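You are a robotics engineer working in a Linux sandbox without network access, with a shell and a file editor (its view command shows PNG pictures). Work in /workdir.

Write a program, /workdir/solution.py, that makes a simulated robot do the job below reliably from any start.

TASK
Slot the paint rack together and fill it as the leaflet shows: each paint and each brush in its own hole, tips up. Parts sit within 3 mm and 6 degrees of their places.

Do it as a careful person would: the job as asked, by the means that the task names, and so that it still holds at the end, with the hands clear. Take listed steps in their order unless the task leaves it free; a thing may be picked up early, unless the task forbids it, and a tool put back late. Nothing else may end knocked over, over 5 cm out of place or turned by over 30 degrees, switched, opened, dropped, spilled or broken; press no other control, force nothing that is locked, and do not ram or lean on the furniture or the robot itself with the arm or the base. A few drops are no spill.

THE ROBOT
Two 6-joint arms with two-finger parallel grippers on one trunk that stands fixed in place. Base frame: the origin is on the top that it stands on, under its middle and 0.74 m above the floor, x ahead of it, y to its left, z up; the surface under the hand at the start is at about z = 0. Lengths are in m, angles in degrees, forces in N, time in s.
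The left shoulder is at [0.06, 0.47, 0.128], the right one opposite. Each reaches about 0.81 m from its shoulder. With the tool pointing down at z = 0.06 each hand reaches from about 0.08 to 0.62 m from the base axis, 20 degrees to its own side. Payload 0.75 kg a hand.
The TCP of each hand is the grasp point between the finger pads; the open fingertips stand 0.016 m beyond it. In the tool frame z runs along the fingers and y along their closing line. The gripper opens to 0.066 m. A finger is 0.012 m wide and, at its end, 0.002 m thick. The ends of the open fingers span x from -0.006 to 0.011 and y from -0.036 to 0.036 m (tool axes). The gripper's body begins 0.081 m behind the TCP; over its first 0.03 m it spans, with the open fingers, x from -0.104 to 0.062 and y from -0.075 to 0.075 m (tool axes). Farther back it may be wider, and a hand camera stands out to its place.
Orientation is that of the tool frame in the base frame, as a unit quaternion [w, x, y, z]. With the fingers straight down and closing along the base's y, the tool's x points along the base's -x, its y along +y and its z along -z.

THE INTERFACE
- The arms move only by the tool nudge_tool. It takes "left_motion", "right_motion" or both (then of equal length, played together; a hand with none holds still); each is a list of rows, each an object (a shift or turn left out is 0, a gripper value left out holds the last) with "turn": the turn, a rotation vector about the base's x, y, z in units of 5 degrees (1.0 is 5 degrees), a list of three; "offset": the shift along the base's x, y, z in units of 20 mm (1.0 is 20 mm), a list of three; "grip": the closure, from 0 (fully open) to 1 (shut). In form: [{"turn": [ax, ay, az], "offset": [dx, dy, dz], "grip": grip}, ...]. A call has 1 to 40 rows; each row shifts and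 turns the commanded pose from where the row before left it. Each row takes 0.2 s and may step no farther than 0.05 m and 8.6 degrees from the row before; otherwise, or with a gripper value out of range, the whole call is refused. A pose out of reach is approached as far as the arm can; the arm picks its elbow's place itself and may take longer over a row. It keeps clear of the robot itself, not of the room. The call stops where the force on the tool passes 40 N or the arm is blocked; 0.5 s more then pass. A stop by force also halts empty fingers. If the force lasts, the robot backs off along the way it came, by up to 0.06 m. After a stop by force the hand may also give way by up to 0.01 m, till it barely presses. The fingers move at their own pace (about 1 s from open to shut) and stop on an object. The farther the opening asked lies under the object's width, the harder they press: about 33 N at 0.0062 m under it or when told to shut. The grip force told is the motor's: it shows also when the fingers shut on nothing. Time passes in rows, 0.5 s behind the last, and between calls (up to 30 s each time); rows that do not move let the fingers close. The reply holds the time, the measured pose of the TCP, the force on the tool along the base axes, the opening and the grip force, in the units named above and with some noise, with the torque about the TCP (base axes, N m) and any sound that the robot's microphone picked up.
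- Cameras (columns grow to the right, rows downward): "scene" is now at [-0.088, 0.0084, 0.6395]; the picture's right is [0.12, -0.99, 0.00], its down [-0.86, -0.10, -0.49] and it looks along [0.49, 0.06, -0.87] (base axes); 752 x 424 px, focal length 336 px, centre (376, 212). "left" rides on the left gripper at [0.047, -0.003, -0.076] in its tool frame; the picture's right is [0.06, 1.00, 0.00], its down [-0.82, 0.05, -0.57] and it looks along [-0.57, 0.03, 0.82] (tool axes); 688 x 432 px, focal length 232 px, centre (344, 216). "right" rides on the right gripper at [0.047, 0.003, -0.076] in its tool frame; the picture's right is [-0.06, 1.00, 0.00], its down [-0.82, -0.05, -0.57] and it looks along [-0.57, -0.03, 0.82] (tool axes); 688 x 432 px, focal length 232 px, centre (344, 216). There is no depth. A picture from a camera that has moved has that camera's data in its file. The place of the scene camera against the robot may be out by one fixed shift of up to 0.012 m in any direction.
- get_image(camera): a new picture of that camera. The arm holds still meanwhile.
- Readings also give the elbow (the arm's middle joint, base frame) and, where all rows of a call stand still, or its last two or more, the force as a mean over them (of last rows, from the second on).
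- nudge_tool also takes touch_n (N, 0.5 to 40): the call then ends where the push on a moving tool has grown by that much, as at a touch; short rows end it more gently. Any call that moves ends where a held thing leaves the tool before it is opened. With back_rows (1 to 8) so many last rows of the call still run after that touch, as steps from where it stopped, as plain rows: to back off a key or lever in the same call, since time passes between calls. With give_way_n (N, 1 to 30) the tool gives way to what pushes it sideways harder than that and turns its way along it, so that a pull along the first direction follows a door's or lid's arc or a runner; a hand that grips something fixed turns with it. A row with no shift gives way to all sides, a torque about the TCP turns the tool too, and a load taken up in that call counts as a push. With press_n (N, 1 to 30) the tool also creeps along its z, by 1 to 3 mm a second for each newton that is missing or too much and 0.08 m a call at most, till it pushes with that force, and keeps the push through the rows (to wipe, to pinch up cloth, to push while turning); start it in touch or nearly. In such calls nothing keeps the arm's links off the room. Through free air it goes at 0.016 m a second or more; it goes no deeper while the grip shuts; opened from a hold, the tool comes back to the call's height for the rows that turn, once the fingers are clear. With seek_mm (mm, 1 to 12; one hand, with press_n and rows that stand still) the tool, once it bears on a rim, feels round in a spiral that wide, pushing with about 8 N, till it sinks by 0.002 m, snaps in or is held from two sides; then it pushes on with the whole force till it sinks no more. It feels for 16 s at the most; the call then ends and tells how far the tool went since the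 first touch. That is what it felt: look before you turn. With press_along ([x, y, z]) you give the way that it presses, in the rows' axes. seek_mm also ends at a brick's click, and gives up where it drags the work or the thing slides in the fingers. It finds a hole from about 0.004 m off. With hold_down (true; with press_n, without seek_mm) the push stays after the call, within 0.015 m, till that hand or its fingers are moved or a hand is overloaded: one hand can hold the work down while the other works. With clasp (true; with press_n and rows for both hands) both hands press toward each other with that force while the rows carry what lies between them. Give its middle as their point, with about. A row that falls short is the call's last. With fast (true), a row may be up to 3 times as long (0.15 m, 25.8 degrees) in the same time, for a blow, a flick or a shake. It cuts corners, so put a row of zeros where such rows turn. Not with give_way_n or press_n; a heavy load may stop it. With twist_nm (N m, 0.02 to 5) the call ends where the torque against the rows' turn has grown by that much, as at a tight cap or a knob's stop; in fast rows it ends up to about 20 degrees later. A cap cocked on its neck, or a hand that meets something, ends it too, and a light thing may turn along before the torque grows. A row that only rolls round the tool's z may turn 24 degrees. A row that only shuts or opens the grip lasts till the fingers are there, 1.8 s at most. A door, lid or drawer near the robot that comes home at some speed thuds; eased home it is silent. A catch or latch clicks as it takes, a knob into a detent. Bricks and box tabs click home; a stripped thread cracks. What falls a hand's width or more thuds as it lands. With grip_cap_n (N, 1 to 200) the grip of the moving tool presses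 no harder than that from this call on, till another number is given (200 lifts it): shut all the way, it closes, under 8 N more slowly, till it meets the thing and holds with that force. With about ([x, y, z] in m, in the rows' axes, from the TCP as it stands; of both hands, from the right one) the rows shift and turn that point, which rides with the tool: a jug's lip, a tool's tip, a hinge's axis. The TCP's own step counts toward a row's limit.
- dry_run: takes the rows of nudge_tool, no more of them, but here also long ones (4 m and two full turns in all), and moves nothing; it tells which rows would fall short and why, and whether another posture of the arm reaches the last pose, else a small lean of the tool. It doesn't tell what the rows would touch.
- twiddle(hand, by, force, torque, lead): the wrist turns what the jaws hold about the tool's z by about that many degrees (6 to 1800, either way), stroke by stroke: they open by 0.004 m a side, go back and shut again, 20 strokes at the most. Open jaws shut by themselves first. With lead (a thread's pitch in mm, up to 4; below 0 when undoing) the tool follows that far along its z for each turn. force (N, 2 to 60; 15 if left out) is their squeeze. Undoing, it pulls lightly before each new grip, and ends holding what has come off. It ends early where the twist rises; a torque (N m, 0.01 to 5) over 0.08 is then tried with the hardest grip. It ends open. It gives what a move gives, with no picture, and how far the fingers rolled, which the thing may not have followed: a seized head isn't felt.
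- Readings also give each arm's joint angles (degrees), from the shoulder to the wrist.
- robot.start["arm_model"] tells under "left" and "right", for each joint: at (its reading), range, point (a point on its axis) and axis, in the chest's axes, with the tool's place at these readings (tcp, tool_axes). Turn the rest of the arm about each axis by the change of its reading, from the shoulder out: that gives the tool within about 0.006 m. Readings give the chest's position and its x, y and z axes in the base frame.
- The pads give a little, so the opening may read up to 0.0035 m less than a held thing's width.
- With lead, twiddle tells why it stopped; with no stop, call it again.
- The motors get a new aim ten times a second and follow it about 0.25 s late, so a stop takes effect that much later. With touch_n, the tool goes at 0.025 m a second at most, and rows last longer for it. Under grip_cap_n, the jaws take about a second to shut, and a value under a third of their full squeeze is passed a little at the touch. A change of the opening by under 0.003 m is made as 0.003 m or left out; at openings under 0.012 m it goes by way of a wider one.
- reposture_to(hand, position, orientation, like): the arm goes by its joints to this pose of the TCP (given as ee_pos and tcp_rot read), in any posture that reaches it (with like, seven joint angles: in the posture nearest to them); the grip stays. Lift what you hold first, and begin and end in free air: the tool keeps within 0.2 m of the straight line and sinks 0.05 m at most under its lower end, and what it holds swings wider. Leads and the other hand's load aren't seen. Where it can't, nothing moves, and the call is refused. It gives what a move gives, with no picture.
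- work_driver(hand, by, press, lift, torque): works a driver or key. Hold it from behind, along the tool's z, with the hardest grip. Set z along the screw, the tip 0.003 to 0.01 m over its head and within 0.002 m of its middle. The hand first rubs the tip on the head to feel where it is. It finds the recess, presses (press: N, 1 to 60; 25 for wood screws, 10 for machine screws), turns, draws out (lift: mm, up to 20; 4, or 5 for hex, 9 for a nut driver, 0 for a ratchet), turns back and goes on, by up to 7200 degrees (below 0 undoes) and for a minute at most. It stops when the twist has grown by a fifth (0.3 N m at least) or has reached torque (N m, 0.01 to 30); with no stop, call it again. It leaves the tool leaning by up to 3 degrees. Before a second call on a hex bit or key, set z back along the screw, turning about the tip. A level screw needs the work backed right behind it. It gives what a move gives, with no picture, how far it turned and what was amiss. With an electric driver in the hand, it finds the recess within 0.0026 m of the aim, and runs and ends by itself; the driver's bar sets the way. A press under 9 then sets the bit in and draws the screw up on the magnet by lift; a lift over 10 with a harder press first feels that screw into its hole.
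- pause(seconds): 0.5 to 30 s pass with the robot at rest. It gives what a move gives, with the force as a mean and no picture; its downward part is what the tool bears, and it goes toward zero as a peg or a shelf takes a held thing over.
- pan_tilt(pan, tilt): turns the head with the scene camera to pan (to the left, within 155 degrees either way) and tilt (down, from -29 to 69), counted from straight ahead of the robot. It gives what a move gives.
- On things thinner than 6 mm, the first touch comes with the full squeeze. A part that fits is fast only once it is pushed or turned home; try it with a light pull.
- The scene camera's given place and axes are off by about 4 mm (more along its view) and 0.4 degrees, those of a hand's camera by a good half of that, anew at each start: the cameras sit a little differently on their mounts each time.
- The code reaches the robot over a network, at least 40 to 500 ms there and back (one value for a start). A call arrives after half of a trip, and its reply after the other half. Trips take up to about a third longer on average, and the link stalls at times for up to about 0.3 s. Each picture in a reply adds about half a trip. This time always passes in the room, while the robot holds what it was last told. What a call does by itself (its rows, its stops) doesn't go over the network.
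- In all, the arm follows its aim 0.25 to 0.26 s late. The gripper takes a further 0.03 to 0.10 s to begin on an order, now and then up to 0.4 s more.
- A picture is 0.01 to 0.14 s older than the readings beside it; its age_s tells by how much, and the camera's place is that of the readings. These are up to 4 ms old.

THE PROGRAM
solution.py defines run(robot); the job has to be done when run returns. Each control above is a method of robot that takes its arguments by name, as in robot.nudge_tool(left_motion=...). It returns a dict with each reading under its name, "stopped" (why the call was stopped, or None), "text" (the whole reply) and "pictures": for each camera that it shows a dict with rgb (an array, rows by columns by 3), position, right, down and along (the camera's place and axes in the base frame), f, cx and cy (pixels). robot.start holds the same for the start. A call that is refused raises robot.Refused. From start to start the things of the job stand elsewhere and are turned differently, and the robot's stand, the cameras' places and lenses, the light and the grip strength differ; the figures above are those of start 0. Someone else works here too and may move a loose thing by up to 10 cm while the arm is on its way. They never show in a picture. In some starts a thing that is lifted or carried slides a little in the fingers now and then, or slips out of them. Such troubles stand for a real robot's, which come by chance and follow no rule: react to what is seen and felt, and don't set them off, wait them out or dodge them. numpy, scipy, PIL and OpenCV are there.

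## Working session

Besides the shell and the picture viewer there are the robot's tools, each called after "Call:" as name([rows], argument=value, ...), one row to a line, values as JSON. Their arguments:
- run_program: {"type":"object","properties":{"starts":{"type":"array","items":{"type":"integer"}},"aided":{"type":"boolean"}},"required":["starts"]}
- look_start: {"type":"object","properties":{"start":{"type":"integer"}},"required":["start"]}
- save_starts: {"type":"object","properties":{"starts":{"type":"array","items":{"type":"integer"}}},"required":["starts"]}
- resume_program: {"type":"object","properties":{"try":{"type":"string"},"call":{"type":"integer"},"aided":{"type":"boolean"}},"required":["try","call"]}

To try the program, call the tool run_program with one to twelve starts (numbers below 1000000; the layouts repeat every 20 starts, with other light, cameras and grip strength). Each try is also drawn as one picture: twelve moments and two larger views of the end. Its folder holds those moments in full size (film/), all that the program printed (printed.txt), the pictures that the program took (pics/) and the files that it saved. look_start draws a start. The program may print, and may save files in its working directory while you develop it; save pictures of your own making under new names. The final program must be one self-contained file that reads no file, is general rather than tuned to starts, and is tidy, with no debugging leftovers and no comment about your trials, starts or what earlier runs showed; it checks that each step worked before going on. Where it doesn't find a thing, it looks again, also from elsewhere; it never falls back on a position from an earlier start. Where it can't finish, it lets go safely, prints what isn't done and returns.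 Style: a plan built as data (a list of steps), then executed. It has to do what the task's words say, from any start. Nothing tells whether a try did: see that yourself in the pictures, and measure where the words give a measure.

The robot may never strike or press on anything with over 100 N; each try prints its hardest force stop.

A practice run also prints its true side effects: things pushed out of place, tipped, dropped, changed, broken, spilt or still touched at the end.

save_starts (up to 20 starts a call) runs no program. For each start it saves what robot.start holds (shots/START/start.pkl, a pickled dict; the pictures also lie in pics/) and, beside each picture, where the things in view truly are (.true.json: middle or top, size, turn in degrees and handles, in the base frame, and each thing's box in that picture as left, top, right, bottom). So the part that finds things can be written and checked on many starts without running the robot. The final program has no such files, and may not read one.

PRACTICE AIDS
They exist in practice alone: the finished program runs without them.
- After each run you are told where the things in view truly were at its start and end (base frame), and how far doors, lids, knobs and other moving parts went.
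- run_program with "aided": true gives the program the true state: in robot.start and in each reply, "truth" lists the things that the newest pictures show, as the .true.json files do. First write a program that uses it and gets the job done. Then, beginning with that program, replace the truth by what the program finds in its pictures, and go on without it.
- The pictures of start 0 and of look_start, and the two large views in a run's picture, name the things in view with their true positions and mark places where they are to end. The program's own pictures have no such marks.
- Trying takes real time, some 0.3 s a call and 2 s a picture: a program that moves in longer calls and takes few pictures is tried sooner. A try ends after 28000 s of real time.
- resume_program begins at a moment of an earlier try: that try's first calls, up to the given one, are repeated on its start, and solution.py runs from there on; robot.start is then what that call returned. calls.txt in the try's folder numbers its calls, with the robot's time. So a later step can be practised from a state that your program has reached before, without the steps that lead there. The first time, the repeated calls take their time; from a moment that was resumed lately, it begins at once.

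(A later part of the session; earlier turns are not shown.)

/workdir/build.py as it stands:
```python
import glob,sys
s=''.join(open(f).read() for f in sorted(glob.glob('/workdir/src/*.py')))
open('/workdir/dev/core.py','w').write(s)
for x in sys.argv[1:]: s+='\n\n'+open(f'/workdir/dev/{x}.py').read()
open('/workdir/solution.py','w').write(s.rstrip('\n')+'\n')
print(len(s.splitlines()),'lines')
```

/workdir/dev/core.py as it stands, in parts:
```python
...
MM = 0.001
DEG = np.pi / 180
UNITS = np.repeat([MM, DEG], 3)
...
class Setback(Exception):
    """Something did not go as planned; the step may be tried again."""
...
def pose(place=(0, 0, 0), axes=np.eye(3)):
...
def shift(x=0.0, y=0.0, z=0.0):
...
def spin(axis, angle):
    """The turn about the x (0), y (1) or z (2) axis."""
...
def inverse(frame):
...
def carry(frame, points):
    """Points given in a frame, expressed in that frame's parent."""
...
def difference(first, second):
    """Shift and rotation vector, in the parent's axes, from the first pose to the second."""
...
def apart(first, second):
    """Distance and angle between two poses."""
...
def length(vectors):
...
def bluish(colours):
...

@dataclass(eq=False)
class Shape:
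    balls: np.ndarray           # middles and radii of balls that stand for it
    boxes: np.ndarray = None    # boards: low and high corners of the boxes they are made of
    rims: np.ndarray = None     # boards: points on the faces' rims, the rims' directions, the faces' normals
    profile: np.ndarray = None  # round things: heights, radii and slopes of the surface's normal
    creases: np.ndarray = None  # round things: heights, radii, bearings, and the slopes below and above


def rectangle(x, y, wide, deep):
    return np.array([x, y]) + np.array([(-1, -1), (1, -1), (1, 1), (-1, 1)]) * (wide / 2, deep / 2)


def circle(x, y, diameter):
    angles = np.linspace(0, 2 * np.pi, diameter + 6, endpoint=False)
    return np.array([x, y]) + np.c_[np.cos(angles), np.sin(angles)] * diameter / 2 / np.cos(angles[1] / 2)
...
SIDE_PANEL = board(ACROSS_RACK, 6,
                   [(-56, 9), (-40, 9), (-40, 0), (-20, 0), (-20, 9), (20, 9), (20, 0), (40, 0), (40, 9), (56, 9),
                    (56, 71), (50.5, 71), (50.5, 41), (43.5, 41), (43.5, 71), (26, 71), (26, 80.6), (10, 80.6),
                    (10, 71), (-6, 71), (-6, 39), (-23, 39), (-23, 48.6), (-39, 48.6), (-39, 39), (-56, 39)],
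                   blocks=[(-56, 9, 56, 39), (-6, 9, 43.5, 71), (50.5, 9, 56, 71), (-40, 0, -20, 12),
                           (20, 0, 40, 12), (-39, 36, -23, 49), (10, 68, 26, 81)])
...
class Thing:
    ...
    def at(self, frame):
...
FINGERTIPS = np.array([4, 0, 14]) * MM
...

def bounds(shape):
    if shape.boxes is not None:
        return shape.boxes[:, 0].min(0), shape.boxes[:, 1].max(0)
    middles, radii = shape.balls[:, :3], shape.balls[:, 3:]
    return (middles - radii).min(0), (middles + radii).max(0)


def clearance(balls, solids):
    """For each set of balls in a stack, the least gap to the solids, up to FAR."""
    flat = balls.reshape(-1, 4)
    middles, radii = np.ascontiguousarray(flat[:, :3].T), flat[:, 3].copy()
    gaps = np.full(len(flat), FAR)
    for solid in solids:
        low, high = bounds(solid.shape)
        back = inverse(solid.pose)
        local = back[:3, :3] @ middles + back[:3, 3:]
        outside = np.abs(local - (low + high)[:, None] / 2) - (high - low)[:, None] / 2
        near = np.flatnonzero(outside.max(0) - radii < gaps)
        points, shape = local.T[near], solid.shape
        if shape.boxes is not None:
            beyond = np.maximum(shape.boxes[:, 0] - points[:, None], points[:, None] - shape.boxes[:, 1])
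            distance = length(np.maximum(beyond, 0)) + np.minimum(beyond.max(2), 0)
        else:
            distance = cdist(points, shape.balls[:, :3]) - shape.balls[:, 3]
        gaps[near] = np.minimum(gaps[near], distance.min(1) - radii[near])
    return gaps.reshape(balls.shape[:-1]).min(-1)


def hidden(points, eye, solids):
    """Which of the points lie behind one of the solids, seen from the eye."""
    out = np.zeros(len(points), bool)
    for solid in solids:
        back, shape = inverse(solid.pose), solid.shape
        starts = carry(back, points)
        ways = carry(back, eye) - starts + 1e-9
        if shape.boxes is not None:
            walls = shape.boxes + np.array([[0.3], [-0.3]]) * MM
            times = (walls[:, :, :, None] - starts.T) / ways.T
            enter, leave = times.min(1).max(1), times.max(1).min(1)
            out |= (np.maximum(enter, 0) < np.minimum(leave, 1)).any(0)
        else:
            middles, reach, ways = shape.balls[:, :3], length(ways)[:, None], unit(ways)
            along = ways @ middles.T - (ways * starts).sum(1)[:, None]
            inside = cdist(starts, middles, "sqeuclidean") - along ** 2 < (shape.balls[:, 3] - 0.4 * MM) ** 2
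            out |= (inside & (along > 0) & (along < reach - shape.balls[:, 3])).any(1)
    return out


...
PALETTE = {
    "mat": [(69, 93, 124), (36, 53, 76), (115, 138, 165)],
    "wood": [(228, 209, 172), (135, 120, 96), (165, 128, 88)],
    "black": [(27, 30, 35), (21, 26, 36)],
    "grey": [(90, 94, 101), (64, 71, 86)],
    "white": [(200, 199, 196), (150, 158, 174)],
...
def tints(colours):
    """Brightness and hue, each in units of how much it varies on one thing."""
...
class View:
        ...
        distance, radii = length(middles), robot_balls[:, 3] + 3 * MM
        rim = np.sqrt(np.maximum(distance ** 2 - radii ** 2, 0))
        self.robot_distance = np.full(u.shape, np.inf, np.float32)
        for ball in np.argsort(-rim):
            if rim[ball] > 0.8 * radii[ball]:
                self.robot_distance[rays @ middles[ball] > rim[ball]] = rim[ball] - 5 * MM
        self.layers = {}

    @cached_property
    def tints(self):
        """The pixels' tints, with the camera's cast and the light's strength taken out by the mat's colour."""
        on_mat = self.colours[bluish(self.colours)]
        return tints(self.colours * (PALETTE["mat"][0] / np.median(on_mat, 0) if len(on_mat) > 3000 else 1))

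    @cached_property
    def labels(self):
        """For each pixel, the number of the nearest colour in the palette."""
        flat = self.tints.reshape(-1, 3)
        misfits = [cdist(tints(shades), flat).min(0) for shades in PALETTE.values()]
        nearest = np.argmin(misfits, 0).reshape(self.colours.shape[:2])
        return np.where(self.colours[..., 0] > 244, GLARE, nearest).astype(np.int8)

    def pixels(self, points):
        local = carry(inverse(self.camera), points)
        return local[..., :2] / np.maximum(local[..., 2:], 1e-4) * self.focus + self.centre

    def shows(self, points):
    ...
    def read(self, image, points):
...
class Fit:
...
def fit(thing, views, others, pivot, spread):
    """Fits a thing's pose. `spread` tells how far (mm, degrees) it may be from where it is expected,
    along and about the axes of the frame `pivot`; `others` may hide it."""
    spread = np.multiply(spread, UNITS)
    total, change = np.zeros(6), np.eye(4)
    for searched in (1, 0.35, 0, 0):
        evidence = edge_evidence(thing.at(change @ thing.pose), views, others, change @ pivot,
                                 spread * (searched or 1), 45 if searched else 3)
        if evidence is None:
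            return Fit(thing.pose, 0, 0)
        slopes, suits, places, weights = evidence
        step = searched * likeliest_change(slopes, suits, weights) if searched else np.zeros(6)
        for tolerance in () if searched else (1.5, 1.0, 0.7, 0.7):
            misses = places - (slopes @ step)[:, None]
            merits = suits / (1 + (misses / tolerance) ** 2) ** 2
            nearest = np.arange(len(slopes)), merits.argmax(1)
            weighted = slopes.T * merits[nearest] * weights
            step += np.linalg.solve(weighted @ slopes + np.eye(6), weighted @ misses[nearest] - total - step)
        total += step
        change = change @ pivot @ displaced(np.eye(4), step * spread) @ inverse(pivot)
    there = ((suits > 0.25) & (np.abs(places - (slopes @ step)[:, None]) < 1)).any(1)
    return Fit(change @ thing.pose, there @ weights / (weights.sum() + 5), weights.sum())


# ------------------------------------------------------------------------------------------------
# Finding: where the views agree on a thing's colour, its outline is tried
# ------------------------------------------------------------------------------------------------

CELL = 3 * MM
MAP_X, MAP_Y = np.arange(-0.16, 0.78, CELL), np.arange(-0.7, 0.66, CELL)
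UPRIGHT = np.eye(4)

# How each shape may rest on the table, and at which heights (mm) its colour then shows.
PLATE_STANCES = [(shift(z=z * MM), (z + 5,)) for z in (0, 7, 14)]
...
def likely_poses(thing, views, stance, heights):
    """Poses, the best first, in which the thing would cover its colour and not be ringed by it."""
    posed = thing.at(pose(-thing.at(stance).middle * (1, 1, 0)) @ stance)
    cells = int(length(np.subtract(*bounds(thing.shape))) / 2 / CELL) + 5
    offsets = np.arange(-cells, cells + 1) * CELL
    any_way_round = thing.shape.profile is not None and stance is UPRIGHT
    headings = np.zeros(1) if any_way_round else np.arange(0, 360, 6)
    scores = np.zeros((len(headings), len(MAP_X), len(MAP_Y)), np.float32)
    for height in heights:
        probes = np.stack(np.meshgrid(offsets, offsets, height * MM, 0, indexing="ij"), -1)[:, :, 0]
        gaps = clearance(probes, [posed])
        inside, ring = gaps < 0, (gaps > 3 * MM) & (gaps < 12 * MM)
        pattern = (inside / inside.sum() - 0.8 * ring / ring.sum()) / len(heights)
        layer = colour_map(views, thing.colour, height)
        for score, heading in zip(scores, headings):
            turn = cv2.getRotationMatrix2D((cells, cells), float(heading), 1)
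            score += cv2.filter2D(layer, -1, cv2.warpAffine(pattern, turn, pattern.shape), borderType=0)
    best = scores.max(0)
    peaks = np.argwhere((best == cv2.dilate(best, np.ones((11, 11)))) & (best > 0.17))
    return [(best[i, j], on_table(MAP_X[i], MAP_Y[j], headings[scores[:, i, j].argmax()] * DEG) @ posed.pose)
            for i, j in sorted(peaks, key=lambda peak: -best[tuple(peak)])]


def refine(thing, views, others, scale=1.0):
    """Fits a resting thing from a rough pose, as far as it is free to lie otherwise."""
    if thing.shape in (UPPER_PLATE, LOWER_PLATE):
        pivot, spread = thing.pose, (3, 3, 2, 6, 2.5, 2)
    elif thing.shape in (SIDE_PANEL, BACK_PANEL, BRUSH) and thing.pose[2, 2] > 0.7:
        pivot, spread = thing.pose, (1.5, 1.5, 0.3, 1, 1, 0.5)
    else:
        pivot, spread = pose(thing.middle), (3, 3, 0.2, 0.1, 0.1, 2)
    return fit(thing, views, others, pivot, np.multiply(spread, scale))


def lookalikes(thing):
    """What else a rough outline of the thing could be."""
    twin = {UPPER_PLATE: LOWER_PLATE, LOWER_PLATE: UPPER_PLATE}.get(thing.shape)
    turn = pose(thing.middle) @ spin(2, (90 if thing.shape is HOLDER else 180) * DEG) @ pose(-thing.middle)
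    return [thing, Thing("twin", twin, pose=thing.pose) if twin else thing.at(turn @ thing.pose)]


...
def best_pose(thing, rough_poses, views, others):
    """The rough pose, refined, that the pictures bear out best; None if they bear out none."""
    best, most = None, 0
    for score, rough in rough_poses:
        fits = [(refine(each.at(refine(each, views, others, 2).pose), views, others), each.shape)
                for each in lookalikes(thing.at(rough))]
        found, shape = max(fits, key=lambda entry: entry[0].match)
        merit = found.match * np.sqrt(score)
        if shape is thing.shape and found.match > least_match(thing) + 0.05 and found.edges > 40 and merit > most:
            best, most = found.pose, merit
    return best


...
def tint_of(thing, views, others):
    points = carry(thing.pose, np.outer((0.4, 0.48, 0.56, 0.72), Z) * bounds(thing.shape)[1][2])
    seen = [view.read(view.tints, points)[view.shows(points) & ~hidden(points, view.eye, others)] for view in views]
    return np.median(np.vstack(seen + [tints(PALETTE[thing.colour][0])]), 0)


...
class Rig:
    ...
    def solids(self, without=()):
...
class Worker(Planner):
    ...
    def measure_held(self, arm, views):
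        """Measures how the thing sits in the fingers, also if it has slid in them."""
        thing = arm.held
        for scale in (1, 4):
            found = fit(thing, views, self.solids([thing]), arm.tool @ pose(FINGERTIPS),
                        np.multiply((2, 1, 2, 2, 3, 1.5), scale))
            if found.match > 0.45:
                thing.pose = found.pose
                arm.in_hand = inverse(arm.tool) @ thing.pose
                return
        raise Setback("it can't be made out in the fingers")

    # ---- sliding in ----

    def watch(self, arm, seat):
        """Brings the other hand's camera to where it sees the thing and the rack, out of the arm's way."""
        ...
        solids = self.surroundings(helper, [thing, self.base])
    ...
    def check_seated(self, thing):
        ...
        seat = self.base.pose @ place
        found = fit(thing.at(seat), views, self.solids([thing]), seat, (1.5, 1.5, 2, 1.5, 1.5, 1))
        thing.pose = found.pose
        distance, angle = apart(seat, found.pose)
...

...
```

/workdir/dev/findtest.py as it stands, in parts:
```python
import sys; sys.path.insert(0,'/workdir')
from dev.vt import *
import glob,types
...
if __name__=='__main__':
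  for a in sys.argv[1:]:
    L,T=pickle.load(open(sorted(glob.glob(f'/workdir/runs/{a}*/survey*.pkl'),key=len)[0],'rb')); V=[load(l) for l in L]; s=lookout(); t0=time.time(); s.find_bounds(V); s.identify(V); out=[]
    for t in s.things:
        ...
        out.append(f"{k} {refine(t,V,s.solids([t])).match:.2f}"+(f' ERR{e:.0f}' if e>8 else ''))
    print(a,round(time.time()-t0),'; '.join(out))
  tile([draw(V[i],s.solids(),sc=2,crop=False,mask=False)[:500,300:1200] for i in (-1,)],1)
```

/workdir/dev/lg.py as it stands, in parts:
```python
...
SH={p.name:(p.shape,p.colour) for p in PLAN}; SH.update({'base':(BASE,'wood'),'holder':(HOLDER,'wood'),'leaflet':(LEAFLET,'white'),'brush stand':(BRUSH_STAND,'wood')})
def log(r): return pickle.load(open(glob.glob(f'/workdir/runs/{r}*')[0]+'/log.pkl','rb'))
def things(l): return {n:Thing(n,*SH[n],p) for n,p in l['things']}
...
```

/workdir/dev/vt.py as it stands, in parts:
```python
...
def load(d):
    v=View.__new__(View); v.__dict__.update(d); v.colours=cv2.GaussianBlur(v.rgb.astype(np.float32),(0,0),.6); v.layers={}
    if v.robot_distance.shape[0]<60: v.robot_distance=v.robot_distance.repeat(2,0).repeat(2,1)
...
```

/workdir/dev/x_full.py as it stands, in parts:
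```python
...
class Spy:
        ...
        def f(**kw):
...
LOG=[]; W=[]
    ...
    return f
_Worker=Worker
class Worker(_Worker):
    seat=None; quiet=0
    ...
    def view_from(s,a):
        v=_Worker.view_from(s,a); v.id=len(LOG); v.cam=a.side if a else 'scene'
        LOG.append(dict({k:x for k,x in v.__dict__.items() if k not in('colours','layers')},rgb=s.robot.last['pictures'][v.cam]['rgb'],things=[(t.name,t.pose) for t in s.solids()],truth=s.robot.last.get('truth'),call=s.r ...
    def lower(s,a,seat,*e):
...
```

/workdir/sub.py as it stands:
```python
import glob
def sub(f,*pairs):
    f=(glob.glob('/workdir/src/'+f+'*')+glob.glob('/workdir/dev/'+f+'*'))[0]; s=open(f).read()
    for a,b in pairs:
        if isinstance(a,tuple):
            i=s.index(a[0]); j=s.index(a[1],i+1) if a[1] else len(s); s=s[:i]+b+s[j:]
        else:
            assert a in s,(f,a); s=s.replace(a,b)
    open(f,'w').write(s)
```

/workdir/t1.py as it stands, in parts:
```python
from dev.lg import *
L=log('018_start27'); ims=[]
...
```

View /workdir/v/a.jpg

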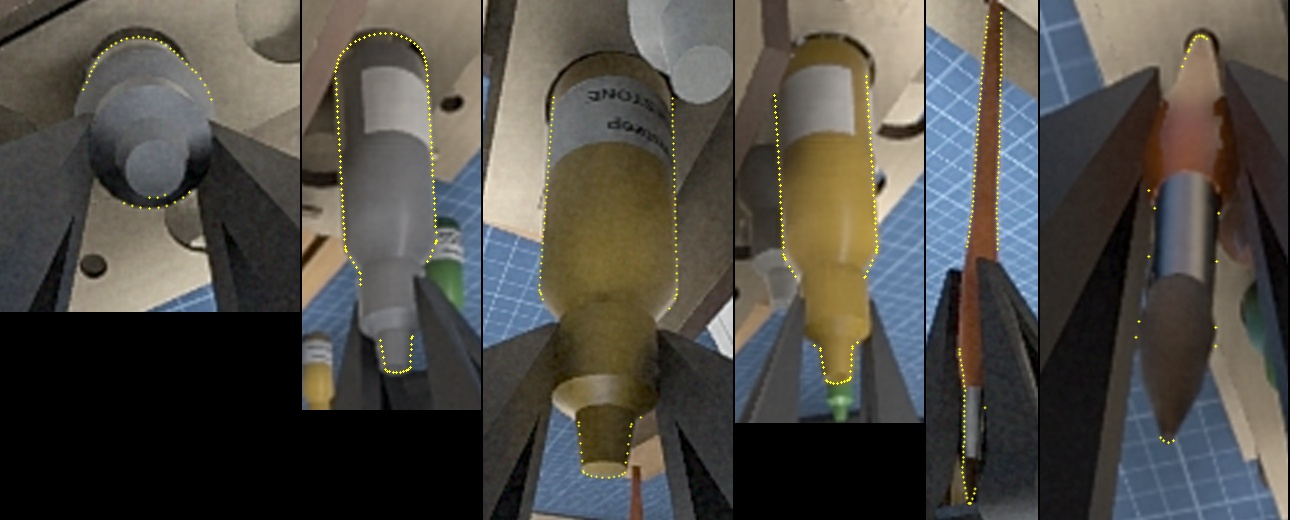

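```bash
cd /workdir && python3 - <<'E'
from sub import sub
sub('50',(("    @cached_property\n    def tints(","        misfits = [cdist("),'''    @cached_property
    def balance(self):
        """The gains that take out the camera's cast and the light's strength, from the mat's colour."""
        on_mat = self.colours[bluish(self.colours)]
        return PALETTE["mat"][0] / np.median(on_mat, 0) if len(on_mat) > 3000 else 1

    @cached_property
    def labels(self):
        """For each pixel, the number of the nearest colour in the palette."""
        flat = tints(self.colours.reshape(-1, 3) * self.balance)
'''),
('''    return Fit(change @ thing.pose, there @ weights / (weights.sum() + 5), weights.sum())
''','''    return Fit(change @ thing.pose, there @ weights / (weights.sum() + 5), weights.sum())


def fit_widely(thing, views, others, pivot, spread, changes):
    """The best of the fits that set out from each of the changes of pose, given in the pivot's frame."""
    def merit(found):
        distance, angle = apart(pivot, found.pose @ inverse(thing.pose) @ pivot)
        return found.match - 0.004 * distance / MM - 0.003 * angle / DEG

    return max((fit(thing.at(pivot @ change @ inverse(pivot) @ thing.pose), views, others, pivot, spread)
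                for change in changes), key=merit)
'''))
sub('60',('''    seen = [view.read(view.tints, points)[view.shows(points) & ~hidden(points, view.eye, others)] for view in views]
    return np.median(np.vstack(seen + [tints(PALETTE[thing.colour][0])]), 0)
''','''    seen = [view.read(view.colours, points[view.shows(points) & ~hidden(points, view.eye, others)]) * view.balance
            for view in views]
    return np.median(tints(np.vstack([*seen, PALETTE[thing.colour][0]])), 0)
'''),
('''    return fit(thing, views, others, pivot, np.multiply(spread, scale))
''','''    middles = carry(thing.pose, thing.shape.balls[:, :3])
    nearest = sorted(views, key=lambda view: length(view.eye - thing.middle) / (view.shows(middles).mean() + 0.01))
    return fit(thing, nearest[:6], others, pivot, np.multiply(spread, scale))
'''))
sub('90',(("        for scale in (1, 4):","    # ---- sliding in"),'''        tips = arm.tool @ pose(FINGERTIPS)
        slides = [pose(-drop * MM * tips[2, :3]) @ spin(1, turn * DEG) for drop, turn in SLIDES]
        found = fit_widely(thing, views, self.solids([thing]), tips, (1.5, 1, 1.5, 1.5, 2.5, 1.5), slides)
        if found.match < 0.5:
            raise Setback("it can't be made out in the fingers")
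        thing.pose, arm.in_hand = found.pose, inverse(arm.tool) @ found.pose

'''),
("@dataclass(eq=False)\nclass Step:","""# How a thing may have slid in the fingers: down (mm) and about their closing line (degrees).
SLIDES = [(drop, 0) for drop in (0, -6, -3, 3, 6, 10, 15)] + [(2, turn) for turn in (-16, -8, 8, 16)]


@dataclass(eq=False)
class Step:"""),
('''        found = fit(thing.at(seat), views, self.solids([thing]), seat, (1.5, 1.5, 2, 1.5, 1.5, 1))
''','''        found = fit_widely(thing.at(seat), views, self.solids([thing]), pose(thing.at(seat).middle),
                           (0.7, 0.7, 1, 1, 1, 0.7), [shift(z=z * MM) for z in (0, 4, 9)])
'''))
sub('x_full',("rgb=s.robot.last['pictures'][v.cam]['rgb'],",""),
("_Worker=Worker\n",'''_fw=fit_widely
def fit_widely(t,views,*a):
    q=W[0].quiet; W[0].quiet=2; f=_fw(t,views,*a); W[0].quiet=q; k='side' if 'side' in t.name else t.name.split()[0]
    c=[x['centre'] for v in views for x in LOG[v.id]['truth'] or [] if k in x['name']]; e=min([carry(f.pose,np.mean(bounds(t.shape),0))-x for x in c],key=length,default=np.zeros(3))/MM
    if q<2: print('  fitw',t.name,[v.id for v in views],difference(t.pose,f.pose)/UNITS,round(f.match,2),int(f.edges),'err',e)
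    return f
_Worker=Worker
'''))
sub('lg',("def log(r): return pickle.load(open(glob.glob(f'/workdir/runs/{r}*')[0]+'/log.pkl','rb'))",'''def files(L,d):
    F={c:sorted(glob.glob(f'{d}/pics/*{c}.png'),key=lambda x:(len(x),x))[1:] for c in('left','right','scene')}
    for l in L:
        if F[l['cam']]: l['file']=F[l['cam']].pop(0)
    return L
def log(r): d=glob.glob(f'/workdir/runs/{r}*')[0]; return files(pickle.load(open(d+'/log.pkl','rb')),d)'''))
sub('vt',("v.__dict__.update(d);","v.__dict__.update(d); v.__dict__.pop('labels',0); v.rgb=d['rgb'] if 'rgb' in d else cv2.imread(d['file'])[:,:,::-1].copy();"))
sub('findtest',("from dev.vt import *","from dev.lg import *"),("for a in sys.argv[1:]:","for a in [d for x in sys.argv[1:] for d in sorted(glob.glob(f'/workdir/runs/{x}*'))]:"),
("f'/workdir/runs/{a}*/survey*.pkl'),key=len)[0],'rb')); V=[load(l) for l in L]","f'{a}/survey*.pkl'),key=lambda x:(len(x),x))[0],'rb')); V=[load(l) for l in files(L,a)]"),("print(a,","print(a[14:],"))
E
python3 build.py x_full; export OMP_NUM_THREADS=1 OPENBLAS_NUM_THREADS=1; python3 dev/findtest.py 018_start22 018_start27 & python3 -m cProfile -s cumtime dev/findtest.py 018_start28 | cut -c1-330 | head -24; wait
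```

```text
1798 lines
018_start28 55 leaflet 0.96; base 0.99; holder 0.97; stand 0.97; back 0.78; riser 0.98; side 0.44; side 0.50; lower 0.97; upper 0.98; black 0.88; grey 0.86; white 0.89; yellow 0.82; brown 0.73 ERR11; green 0.75; orange 0.88; teal 0.86
         14614477 function calls (14598083 primitive calls) in 56.240 seconds

   Ordered by: cumulative time

   ncalls  tottime  percall  cumtime  percall filename:lineno(function)
    522/1    0.007    0.000   56.250   56.250 {built-in method builtins.exec}
        1    0.002    0.002   56.250   56.250 findtest.py:1(<module>)
        1    0.000    0.000   51.746   51.746 core.py:1258(identify)
       18    0.006    0.000   51.582    2.866 core.py:929(search)
      366    0.007    0.000   39.220    0.107 core.py:891(refine)
      366    0.299    0.001   38.490    0.105 core.py:794(fit)
       31    0.004    0.000   37.232    1.201 core.py:916(best_pose)
     1464    0.657    0.000   31.319    0.021 core.py:747(edge_evidence)
    12698    5.930    0.000   19.749    0.002 core.py:585(hidden)
       23    0.322    0.014   13.799    0.600 core.py:868(likely_poses)
   974544   11.468    0.000   11.468    0.000 {method 'reduce' of 'numpy.ufunc' objects}
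     1092    9.371    0.009    9.371    0.009 {filter2D}
      732    2.676    0.004    6.524    0.009 core.py:770(likeliest_change)
       31    0.361    0.012    5.093    0.164 core.py:853(colour_map)
     8328    0.026    0.000    4.894    0.001 core.py:766(<genexpr>)
     6864    1.960    0.000    4.868    0.001 core.py:728(steps_across)
   259658    0.132    0.000    4.348    0.000 {method 'max' of 'numpy.ndarray' objects}
   259658    0.077    0.000    4.216    0.000 _methods.py:41(_amax)
018_start22 47 leaflet 0.95; base 0.99; holder 0.97; stand 0.99; back 0.79; riser 0.99; side 0.52; side 0.48; lower 0.96; upper 0.98; black 0.86; grey 0.89; white 0.86; yellow 0.84; brown 0.80; green 0.85; orange 0.87; teal 0.86
018_start27 50 leaflet 0.97; base 1.00; holder 0.97; stand 0.97; back 0.72; riser 0.99; side 0.68; side 0.61; lower 0.97; upper 1.00; black 0.85; grey 0.79; white 0.87; yellow 0.90; brown 0.88; green 0.83; orange 0.85; teal 0.86
```

```bash
cd /workdir && python3 - <<'E'
from sub import sub
import glob,re
sub('40',(("def bounds(shape):","def clearance("),''),
('''    for solid in solids:
        back, shape = inverse(solid.pose), solid.shape
''','''    if not len(points):
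        return out
    centre = points.mean(0)
    sight, extent = eye - centre, length(points - centre).max()
    for solid in solids:
        low, high = solid.shape.bounds
        offset = carry(solid.pose, (low + high) / 2) - centre
        if length(offset - sight * np.clip(offset @ sight / (sight @ sight), 0, 1)) > extent + length(high - low) / 2:
            continue
        back, shape = inverse(solid.pose), solid.shape
'''),
("            enter, leave = times.min(1).max(1), times.max(1).min(1)\n","            enter, leave = np.minimum(times[:, 0], times[:, 1]).max(1), np.maximum(times[:, 0], times[:, 1]).min(1)\n"),
("(walls[:, :, :, None] - starts.T) / ways.T","(walls[:, :, :, None] - starts.T.copy()) / ways.T.copy()"))
sub('30',("the slopes below and above\n",'''the slopes below and above

    @cached_property
    def bounds(self):
        if self.boxes is not None:
            return self.boxes[:, 0].min(0), self.boxes[:, 1].max(0)
        middles, radii = self.balls[:, :3], self.balls[:, 3:]
        return (middles - radii).min(0), (middles + radii).max(0)
'''))
for f in glob.glob('src/*.py')+['dev/x_full.py','dev/lg.py','dev/findtest.py','dev/plantest.py']:
    s=open(f).read(); s=re.sub(r'(?<![_\w])bounds\((\w+\.shape)\)',r'\1.bounds',s); open(f,'w').write(s)
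sub('60',("np.arange(0, 360, 6)","np.arange(0, 360 if thing.shape is SIDE_PANEL else 180, 6)"),
('''    for score, rough in rough_poses:
        fits =''','''    for score, rough in sorted(rough_poses, key=lambda entry: -entry[0]):
        if np.sqrt(score) < most:
            break
        fits ='''),
('''    return [thing, Thing("twin", twin, pose=thing.pose) if twin else thing.at(turn @ thing.pose)]
''','''    both = [thing, Thing("twin", twin, pose=thing.pose) if twin else thing.at(turn @ thing.pose)]
    if thing.shape.profile is None:
        return both
    if thing.pose[2, 2] > 0.7:
        return [thing]
    return [each.at(each.pose @ shift(z=along * MM)) for each in both for along in (-10, -5, 0, 5, 10)]
'''))
E
python3 build.py x_full; export OMP_NUM_THREADS=1 OPENBLAS_NUM_THREADS=1; python3 dev/findtest.py 018_start22 & python3 dev/findtest.py 018_start28; wait
```

```text
1813 lines
018_start28 22 leaflet 0.96; base 0.99; holder 0.97; stand 0.97; back 0.78; riser 0.98; side 0.44; side 0.50; lower 0.97; upper 0.98; black 0.88; grey 0.85; white 0.89; yellow 0.82; brown 0.88; green 0.75; orange 0.89; teal 0.86
018_start22 22 leaflet 0.95; base 0.99; holder 0.97; stand 0.99; back 0.79; riser 0.99; side 0.52; side 0.48; lower 0.96; upper 0.98; black 0.85; grey 0.89; white 0.86; yellow 0.84; brown 0.80; green 0.85; orange 0.87; teal 0.85
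```

```bash
cd /workdir && (nohup sh -c 'for i in $(seq 1 40); do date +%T; free -m | sed -n 2p; uptime; sleep 30; done' > v/mem.txt 2>&1 &) ; rm -f runs/017*/log.pkl; echo ok
```

```text
ok
```

Call:
run_program(starts=[20,21,23,24,28,30], aided=true)

```text
start 20: the program ran to its end; ended at 1498 s after 787 calls; force stops 0; side effects: none; picture: runs/019_start20/film.png
truly, at the start (base frame, m): slotted rack base middle [0.267, -0.019, 0.011], turned -87.0 degrees; riser block middle [0.022, -0.143, 0.015], turned 64.0 degrees; stepped side panel middle [0.315, 0.213, 0.046], turned -166.0 degrees; stepped side panel middle [0.274, 0.203, 0.046], turned -166.0 degrees; notched back panel middle [0.356, 0.223, 0.055], turned -76.0 degrees; upper hole plate middle [0.426, -0.127, 0.003], turned 84.0 degrees; lower hole plate middle [0.357, -0.342, 0.017], turned 53.0 degrees; black paint dropper middle [0.261, 0.363, 0.04], turned -143.0 degrees; grey paint dropper middle [0.115, -0.094, 0.04], turned -83.0 degrees; white paint dropper middle [0.466, 0.004, 0.04], turned 92.0 degrees; yellow paint dropper middle [0.089, 0.286, 0.04], turned 84.0 degrees; brown paint dropper middle [0.397, 0.027, 0.04], turned -99.0 degrees; green paint dropper middle [0.131, 0.186, 0.04], turned 13.0 degrees; short orange brush middle [0.493, -0.339, 0.074], turned -113.0 degrees; short teal brush middle [0.514, -0.291, 0.074], turned -113.0 degrees; slotted parts holder middle [0.315, 0.213, 0.013], turned -76.0 degrees
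truly, at the end (base frame, m): slotted rack base middle [0.267, -0.02, 0.011], turned -87.0 degrees; riser block middle [0.285, -0.018, 0.027], turned -87.0 degrees; stepped side panel middle [0.263, 0.066, 0.043], turned -87.0 degrees; stepped side panel middle [0.272, -0.106, 0.043], turned -87.0 degrees; notched back panel middle [0.314, -0.017, 0.062], turned -87.0 degrees; upper hole plate middle [0.285, -0.019, 0.077], turned -87.0 degrees; lower hole plate middle [0.236, -0.021, 0.045], turned -87.0 degrees; black paint dropper middle [0.282, 0.041, 0.082], turned -140.0 degrees; grey paint dropper middle [0.284, 0.001, 0.082], turned -19.0 degrees; white paint dropper middle [0.286, -0.039, 0.082], turned 107.0 degrees; yellow paint dropper middle [0.288, -0.08, 0.082], turned -108.0 degrees; brown paint dropper middle [0.236, -0.002, 0.052], turned -52.0 degrees; green paint dropper middle [0.237, -0.042, 0.052], turned -14.0 degrees; short orange brush middle [0.232, 0.036, 0.078], turned -162.0 degrees; short teal brush middle [0.237, -0.08, 0.078], turned -43.0 degrees; ribbed parts rest middle [0.331, -0.27, 0.007], turned -90.0 degrees

start 21: the program ran to its end; ended at 794 s after 418 calls; force stops 0; side effects: pr upper is still touched; picture: runs/019_start21/film.png
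truly, at the start (base frame, m): slotted rack base middle [0.166, 0.026, 0.011], turned -73.0 degrees; riser block middle [0.207, -0.278, 0.015], turned 174.0 degrees; stepped side panel middle [0.421, 0.308, 0.046], turned 155.0 degrees; stepped side panel middle [0.383, 0.326, 0.046], turned 155.0 degrees; notched back panel middle [0.459, 0.29, 0.055], turned -115.0 degrees; upper hole plate middle [0.367, -0.255, 0.015], turned 80.0 degrees; lower hole plate middle [0.62, -0.361, 0.003], turned -108.0 degrees; black paint dropper middle [0.328, 0.029, 0.04], turned -25.0 degrees; grey paint dropper middle [0.293, 0.409, 0.04], turned 88.0 degrees; white paint dropper middle [0.301, 0.242, 0.04], turned 58.0 degrees; yellow paint dropper middle [0.274, 0.189, 0.04], turned 177.0 degrees; brown paint dropper middle [0.384, 0.04, 0.04], turned -136.0 degrees; green paint dropper middle [0.439, 0.092, 0.04], turned -130.0 degrees; short orange brush middle [0.498, -0.306, 0.074], turned -103.0 degrees; short teal brush middle [0.51, -0.255, 0.074], turned -103.0 degrees; ribbed parts rest middle [0.386, -0.217, 0.007], turned -93.0 degrees
truly, at the end (base frame, m): slotted rack base middle [0.166, 0.03, 0.011], turned -74.0 degrees; riser block middle [0.183, 0.035, 0.027], turned -74.0 degrees; stepped side panel middle [0.19, -0.052, 0.043], turned -74.0 degrees; stepped side panel middle [0.143, 0.113, 0.043], turned -74.0 degrees; notched back panel middle [0.211, 0.044, 0.062], turned -74.0 degrees; upper hole plate middle [0.184, 0.039, 0.13], turned 106.0 degrees; lower hole plate middle [0.136, 0.021, 0.045], turned 106.0 degrees; grey paint dropper middle [0.293, 0.409, 0.04], turned 88.0 degrees; white paint dropper middle [0.301, 0.242, 0.04], turned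 58.0 degrees; yellow paint dropper middle [0.274, 0.189, 0.04], turned 177.0 degrees; short orange brush middle [0.498, -0.306, 0.074], turned -103.0 degrees; short teal brush middle [0.51, -0.255, 0.074], turned -103.0 degrees; slotted parts holder middle [0.42, 0.309, 0.013], turned -116.0 degrees; ribbed parts rest middle [0.386, -0.217, 0.007], turned -93.0 degrees; leaflet middle [0.641, 0.026, 0.133], turned -92.0 degrees

start 23: the program ran to its end; ended at 1515 s after 916 calls; force stops 1, the hardest at 60 N; side effects: none; picture: runs/019_start23/film.png
truly, at the start (base frame, m): slotted rack base middle [0.264, -0.024, 0.011], turned -93.0 degrees; riser block middle [0.142, -0.259, 0.015], turned 22.0 degrees; stepped side panel middle [0.388, 0.266, 0.046], turned 166.0 degrees; stepped side panel middle [0.348, 0.276, 0.046], turned 166.0 degrees; notched back panel middle [0.429, 0.255, 0.055], turned -104.0 degrees; upper hole plate middle [0.388, -0.276, 0.017], turned -102.0 degrees; lower hole plate middle [0.284, -0.316, 0.012], turned 79.0 degrees; black paint dropper middle [0.378, 0.013, 0.04], turned -33.0 degrees; grey paint dropper middle [0.431, 0.029, 0.04], turned -70.0 degrees; white paint dropper middle [0.097, 0.35, 0.04], turned -27.0 degrees; yellow paint dropper middle [0.353, 0.123, 0.04], turned -96.0 degrees; brown paint dropper middle [0.02, 0.077, 0.04], turned 156.0 degrees; green paint dropper middle [0.434, -0.125, 0.04], turned -97.0 degrees; short orange brush middle [0.499, -0.339, 0.074], turned -98.0 degrees; short teal brush middle [0.506, -0.287, 0.074], turned -98.0 degrees; ribbed parts rest middle [0.35, -0.269, 0.007], turned -102.0 degrees
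truly, at the end (base frame, m): slotted rack base middle [0.264, -0.025, 0.011], turned -93.0 degrees; riser block middle [0.282, -0.026, 0.027], turned -93.0 degrees; stepped side panel middle [0.259, -0.111, 0.043], turned -93.0 degrees; stepped side panel middle [0.268, 0.061, 0.043], turned -93.0 degrees; notched back panel middle [0.31, -0.028, 0.062], turned 87.0 degrees; upper hole plate middle [0.281, -0.026, 0.077], turned -93.0 degrees; lower hole plate middle [0.233, -0.023, 0.045], turned 87.0 degrees; black paint dropper middle [0.284, 0.033, 0.082], turned 174.0 degrees; grey paint dropper middle [0.282, -0.008, 0.082], turned -13.0 degrees; white paint dropper middle [0.28, -0.047, 0.082], turned -149.0 degrees; yellow paint dropper middle [0.279, -0.087, 0.082], turned -109.0 degrees; brown paint dropper middle [0.234, -0.004, 0.052], turned 123.0 degrees; green paint dropper middle [0.232, -0.043, 0.052], turned 20.0 degrees; short orange brush middle [0.236, 0.036, 0.078], turned -153.0 degrees; short teal brush middle [0.227, -0.083, 0.078], turned 177.0 degrees; slotted parts holder middle [0.386, 0.266, 0.013], turned -104.0 degrees

start 24: the program ran to its end; ended at 1455 s after 872 calls; force stops 0; side effects: none; picture: runs/019_start24/film.png
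truly, at the start (base frame, m): slotted rack base middle [0.296, -0.025, 0.011], turned -90.0 degrees; riser block middle [0.164, -0.223, 0.015], turned 21.0 degrees; stepped side panel middle [0.382, 0.216, 0.046], turned 169.0 degrees; stepped side panel middle [0.341, 0.224, 0.046], turned 169.0 degrees; notched back panel middle [0.423, 0.208, 0.055], turned -101.0 degrees; upper hole plate middle [0.405, -0.089, 0.003], turned -93.0 degrees; lower hole plate middle [0.282, -0.387, 0.014], turned -15.0 degrees; black paint dropper middle [0.448, 0.04, 0.04], turned 83.0 degrees; grey paint dropper middle [0.264, 0.361, 0.04], turned -116.0 degrees; white paint dropper middle [0.398, 0.055, 0.04], turned -141.0 degrees; yellow paint dropper middle [0.064, 0.327, 0.04], turned 108.0 degrees; brown paint dropper middle [0.202, 0.132, 0.04], turned 27.0 degrees; green paint dropper middle [0.232, 0.283, 0.04], turned 27.0 degrees; short orange brush middle [0.498, -0.318, 0.074], turned -93.0 degrees; short teal brush middle [0.5, -0.266, 0.074], turned -93.0 degrees; slotted parts holder middle [0.382, 0.216, 0.013], turned -101.0 degrees
truly, at the end (base frame, m): slotted rack base middle [0.296, -0.025, 0.011], turned -90.0 degrees; riser block middle [0.314, -0.024, 0.027], turned 90.0 degrees; stepped side panel middle [0.296, 0.061, 0.043], turned -90.0 degrees; stepped side panel middle [0.297, -0.111, 0.043], turned -90.0 degrees; notched back panel middle [0.343, -0.025, 0.062], turned 90.0 degrees; upper hole plate middle [0.314, -0.025, 0.077], turned 90.0 degrees; lower hole plate middle [0.266, -0.025, 0.045], turned 90.0 degrees; black paint dropper middle [0.315, 0.034, 0.082], turned 84.0 degrees; grey paint dropper middle [0.314, -0.006, 0.082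], turned 64.0 degrees; white paint dropper middle [0.315, -0.046, 0.082], turned -95.0 degrees; yellow paint dropper middle [0.314, -0.086, 0.082], turned 3.0 degrees; brown paint dropper middle [0.265, -0.006, 0.052], turned 26.0 degrees; green paint dropper middle [0.266, -0.046, 0.052], turned -93.0 degrees; short orange brush middle [0.268, 0.036, 0.078], turned -45.0 degrees; short teal brush middle [0.265, -0.085, 0.078], turned 60.0 degrees; ribbed parts rest middle [0.38, -0.322, 0.007], turned -99.0 degrees

start 28: the program ran to its end; ended at 224 s after 105 calls; force stops 0; side effects: pr riser is still touched; picture: runs/019_start28/film.png
truly, at the start (base frame, m): slotted rack base middle [0.276, -0.022, 0.011], turned -11.0 degrees; riser block middle [0.073, -0.304, 0.015], turned 40.0 degrees; stepped side panel middle [0.321, 0.27, 0.046], turned -180.0 degrees; stepped side panel middle [0.279, 0.27, 0.046], turned -180.0 degrees; notched back panel middle [0.363, 0.27, 0.055], turned -90.0 degrees; upper hole plate middle [0.303, -0.249, 0.017], turned -101.0 degrees; lower hole plate middle [0.207, -0.226, 0.017], turned 81.0 degrees; black paint dropper middle [0.084, 0.218, 0.04], turned -110.0 degrees; grey paint dropper middle [0.101, 0.141, 0.04], turned 10.0 degrees; white paint dropper middle [0.452, 0.275, 0.04], turned -96.0 degrees; yellow paint dropper middle [0.155, 0.303, 0.04], turned 120.0 degrees; brown paint dropper middle [0.19, 0.379, 0.012], turned -117.0 degrees; green paint dropper middle [0.156, 0.23, 0.04], turned -175.0 degrees; short orange brush middle [0.424, -0.287, 0.074], turned -72.0 degrees; short teal brush middle [0.408, -0.238, 0.074], turned -72.0 degrees; slotted parts holder middle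 [0.321, 0.27, 0.013], turned -90.0 degrees
truly, at the end (base frame, m): slotted rack base middle [0.276, -0.022, 0.011], turned -11.0 degrees; riser block middle [0.286, -0.004, 0.079], turned -11.0 degrees; stepped side panel middle [0.321, 0.27, 0.046], turned -180.0 degrees; stepped side panel middle [0.279, 0.27, 0.046], turned -180.0 degrees; notched back panel middle [0.363, 0.27, 0.055], turned -90.0 degrees; upper hole plate middle [0.303, -0.249, 0.017], turned -101.0 degrees; lower hole plate middle [0.207, -0.226, 0.017], turned 81.0 degrees; black paint dropper middle [0.084, 0.218, 0.04], turned -110.0 degrees; grey paint dropper middle [0.101, 0.141, 0.04], turned 10.0 degrees; white paint dropper middle [0.452, 0.275, 0.04], turned -96.0 degrees; yellow paint dropper middle [0.155, 0.303, 0.04], turned 120.0 degrees; brown paint dropper middle [0.19, 0.379, 0.012], turned -117.0 degrees; green paint dropper middle [0.156, 0.23, 0.04], turned -175.0 degrees; short orange brush middle [0.424, -0.287, 0.074], turned -72.0 degrees; short teal brush middle [0.408, -0.238, 0.074], turned -72.0 degrees; leaflet middle [0.528, 0.028, 0.133], turned -89.0 degrees

start 30: the program ran to its end; ended at 453 s after 214 calls; force stops 0; side effects: pr side0 is still touched; picture: runs/019_start30/film.png
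truly, at the start (base frame, m): slotted rack base middle [0.295, -0.023, 0.011], turned -86.0 degrees; riser block middle [0.036, -0.196, 0.015], turned 54.0 degrees; stepped side panel middle [0.385, 0.229, 0.046], turned 173.0 degrees; stepped side panel middle [0.343, 0.234, 0.046], turned 173.0 degrees; notched back panel middle [0.426, 0.225, 0.055], turned -97.0 degrees; upper hole plate middle [0.433, -0.127, 0.003], turned -74.0 degrees; lower hole plate middle [0.272, -0.28, 0.017], turned -116.0 degrees; black paint dropper middle [0.119, 0.102, 0.04], turned 75.0 degrees; grey paint dropper middle [0.161, -0.155, 0.04], turned -28.0 degrees; white paint dropper middle [0.355, 0.135, 0.04], turned -109.0 degrees; yellow paint dropper middle [0.24, 0.19, 0.04], turned 69.0 degrees; brown paint dropper middle [0.056, 0.324, 0.04], turned -72.0 degrees; green paint dropper middle [0.093, 0.153, 0.04], turned -178.0 degrees; short orange brush middle [0.448, -0.387, 0.074], turned -100.0 degrees; short teal brush middle [0.457, -0.336, 0.074], turned -100.0 degrees; slotted parts holder middle [0.385, 0.229, 0.013], turned -97.0 degrees
truly, at the end (base frame, m): slotted rack base middle [0.295, -0.024, 0.011], turned -86.0 degrees; riser block middle [0.313, -0.022, 0.027], turned -86.0 degrees; stepped side panel middle [0.2, 0.007, 0.159], turned -24.0 degrees; stepped side panel middle [0.289, 0.062, 0.043], turned -86.0 degrees; notched back panel middle [0.426, 0.225, 0.055], turned -97.0 degrees; upper hole plate middle [0.433, -0.127, 0.003], turned -74.0 degrees; lower hole plate middle [0.272, -0.28, 0.017], turned -116.0 degrees; black paint dropper middle [0.119, 0.102, 0.04], turned 75.0 degrees; grey paint dropper middle [0.161, -0.155, 0.04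], turned -28.0 degrees; white paint dropper middle [0.355, 0.135, 0.04], turned -109.0 degrees; yellow paint dropper middle [0.24, 0.19, 0.04], turned 69.0 degrees; brown paint dropper middle [0.056, 0.324, 0.04], turned -72.0 degrees; green paint dropper middle [0.093, 0.153, 0.04], turned -178.0 degrees; short orange brush middle [0.448, -0.387, 0.074], turned -100.0 degrees; short teal brush middle [0.457, -0.336, 0.074], turned -100.0 degrees; slotted parts holder middle [0.385, 0.229, 0.013], turned -97.0 degrees
```

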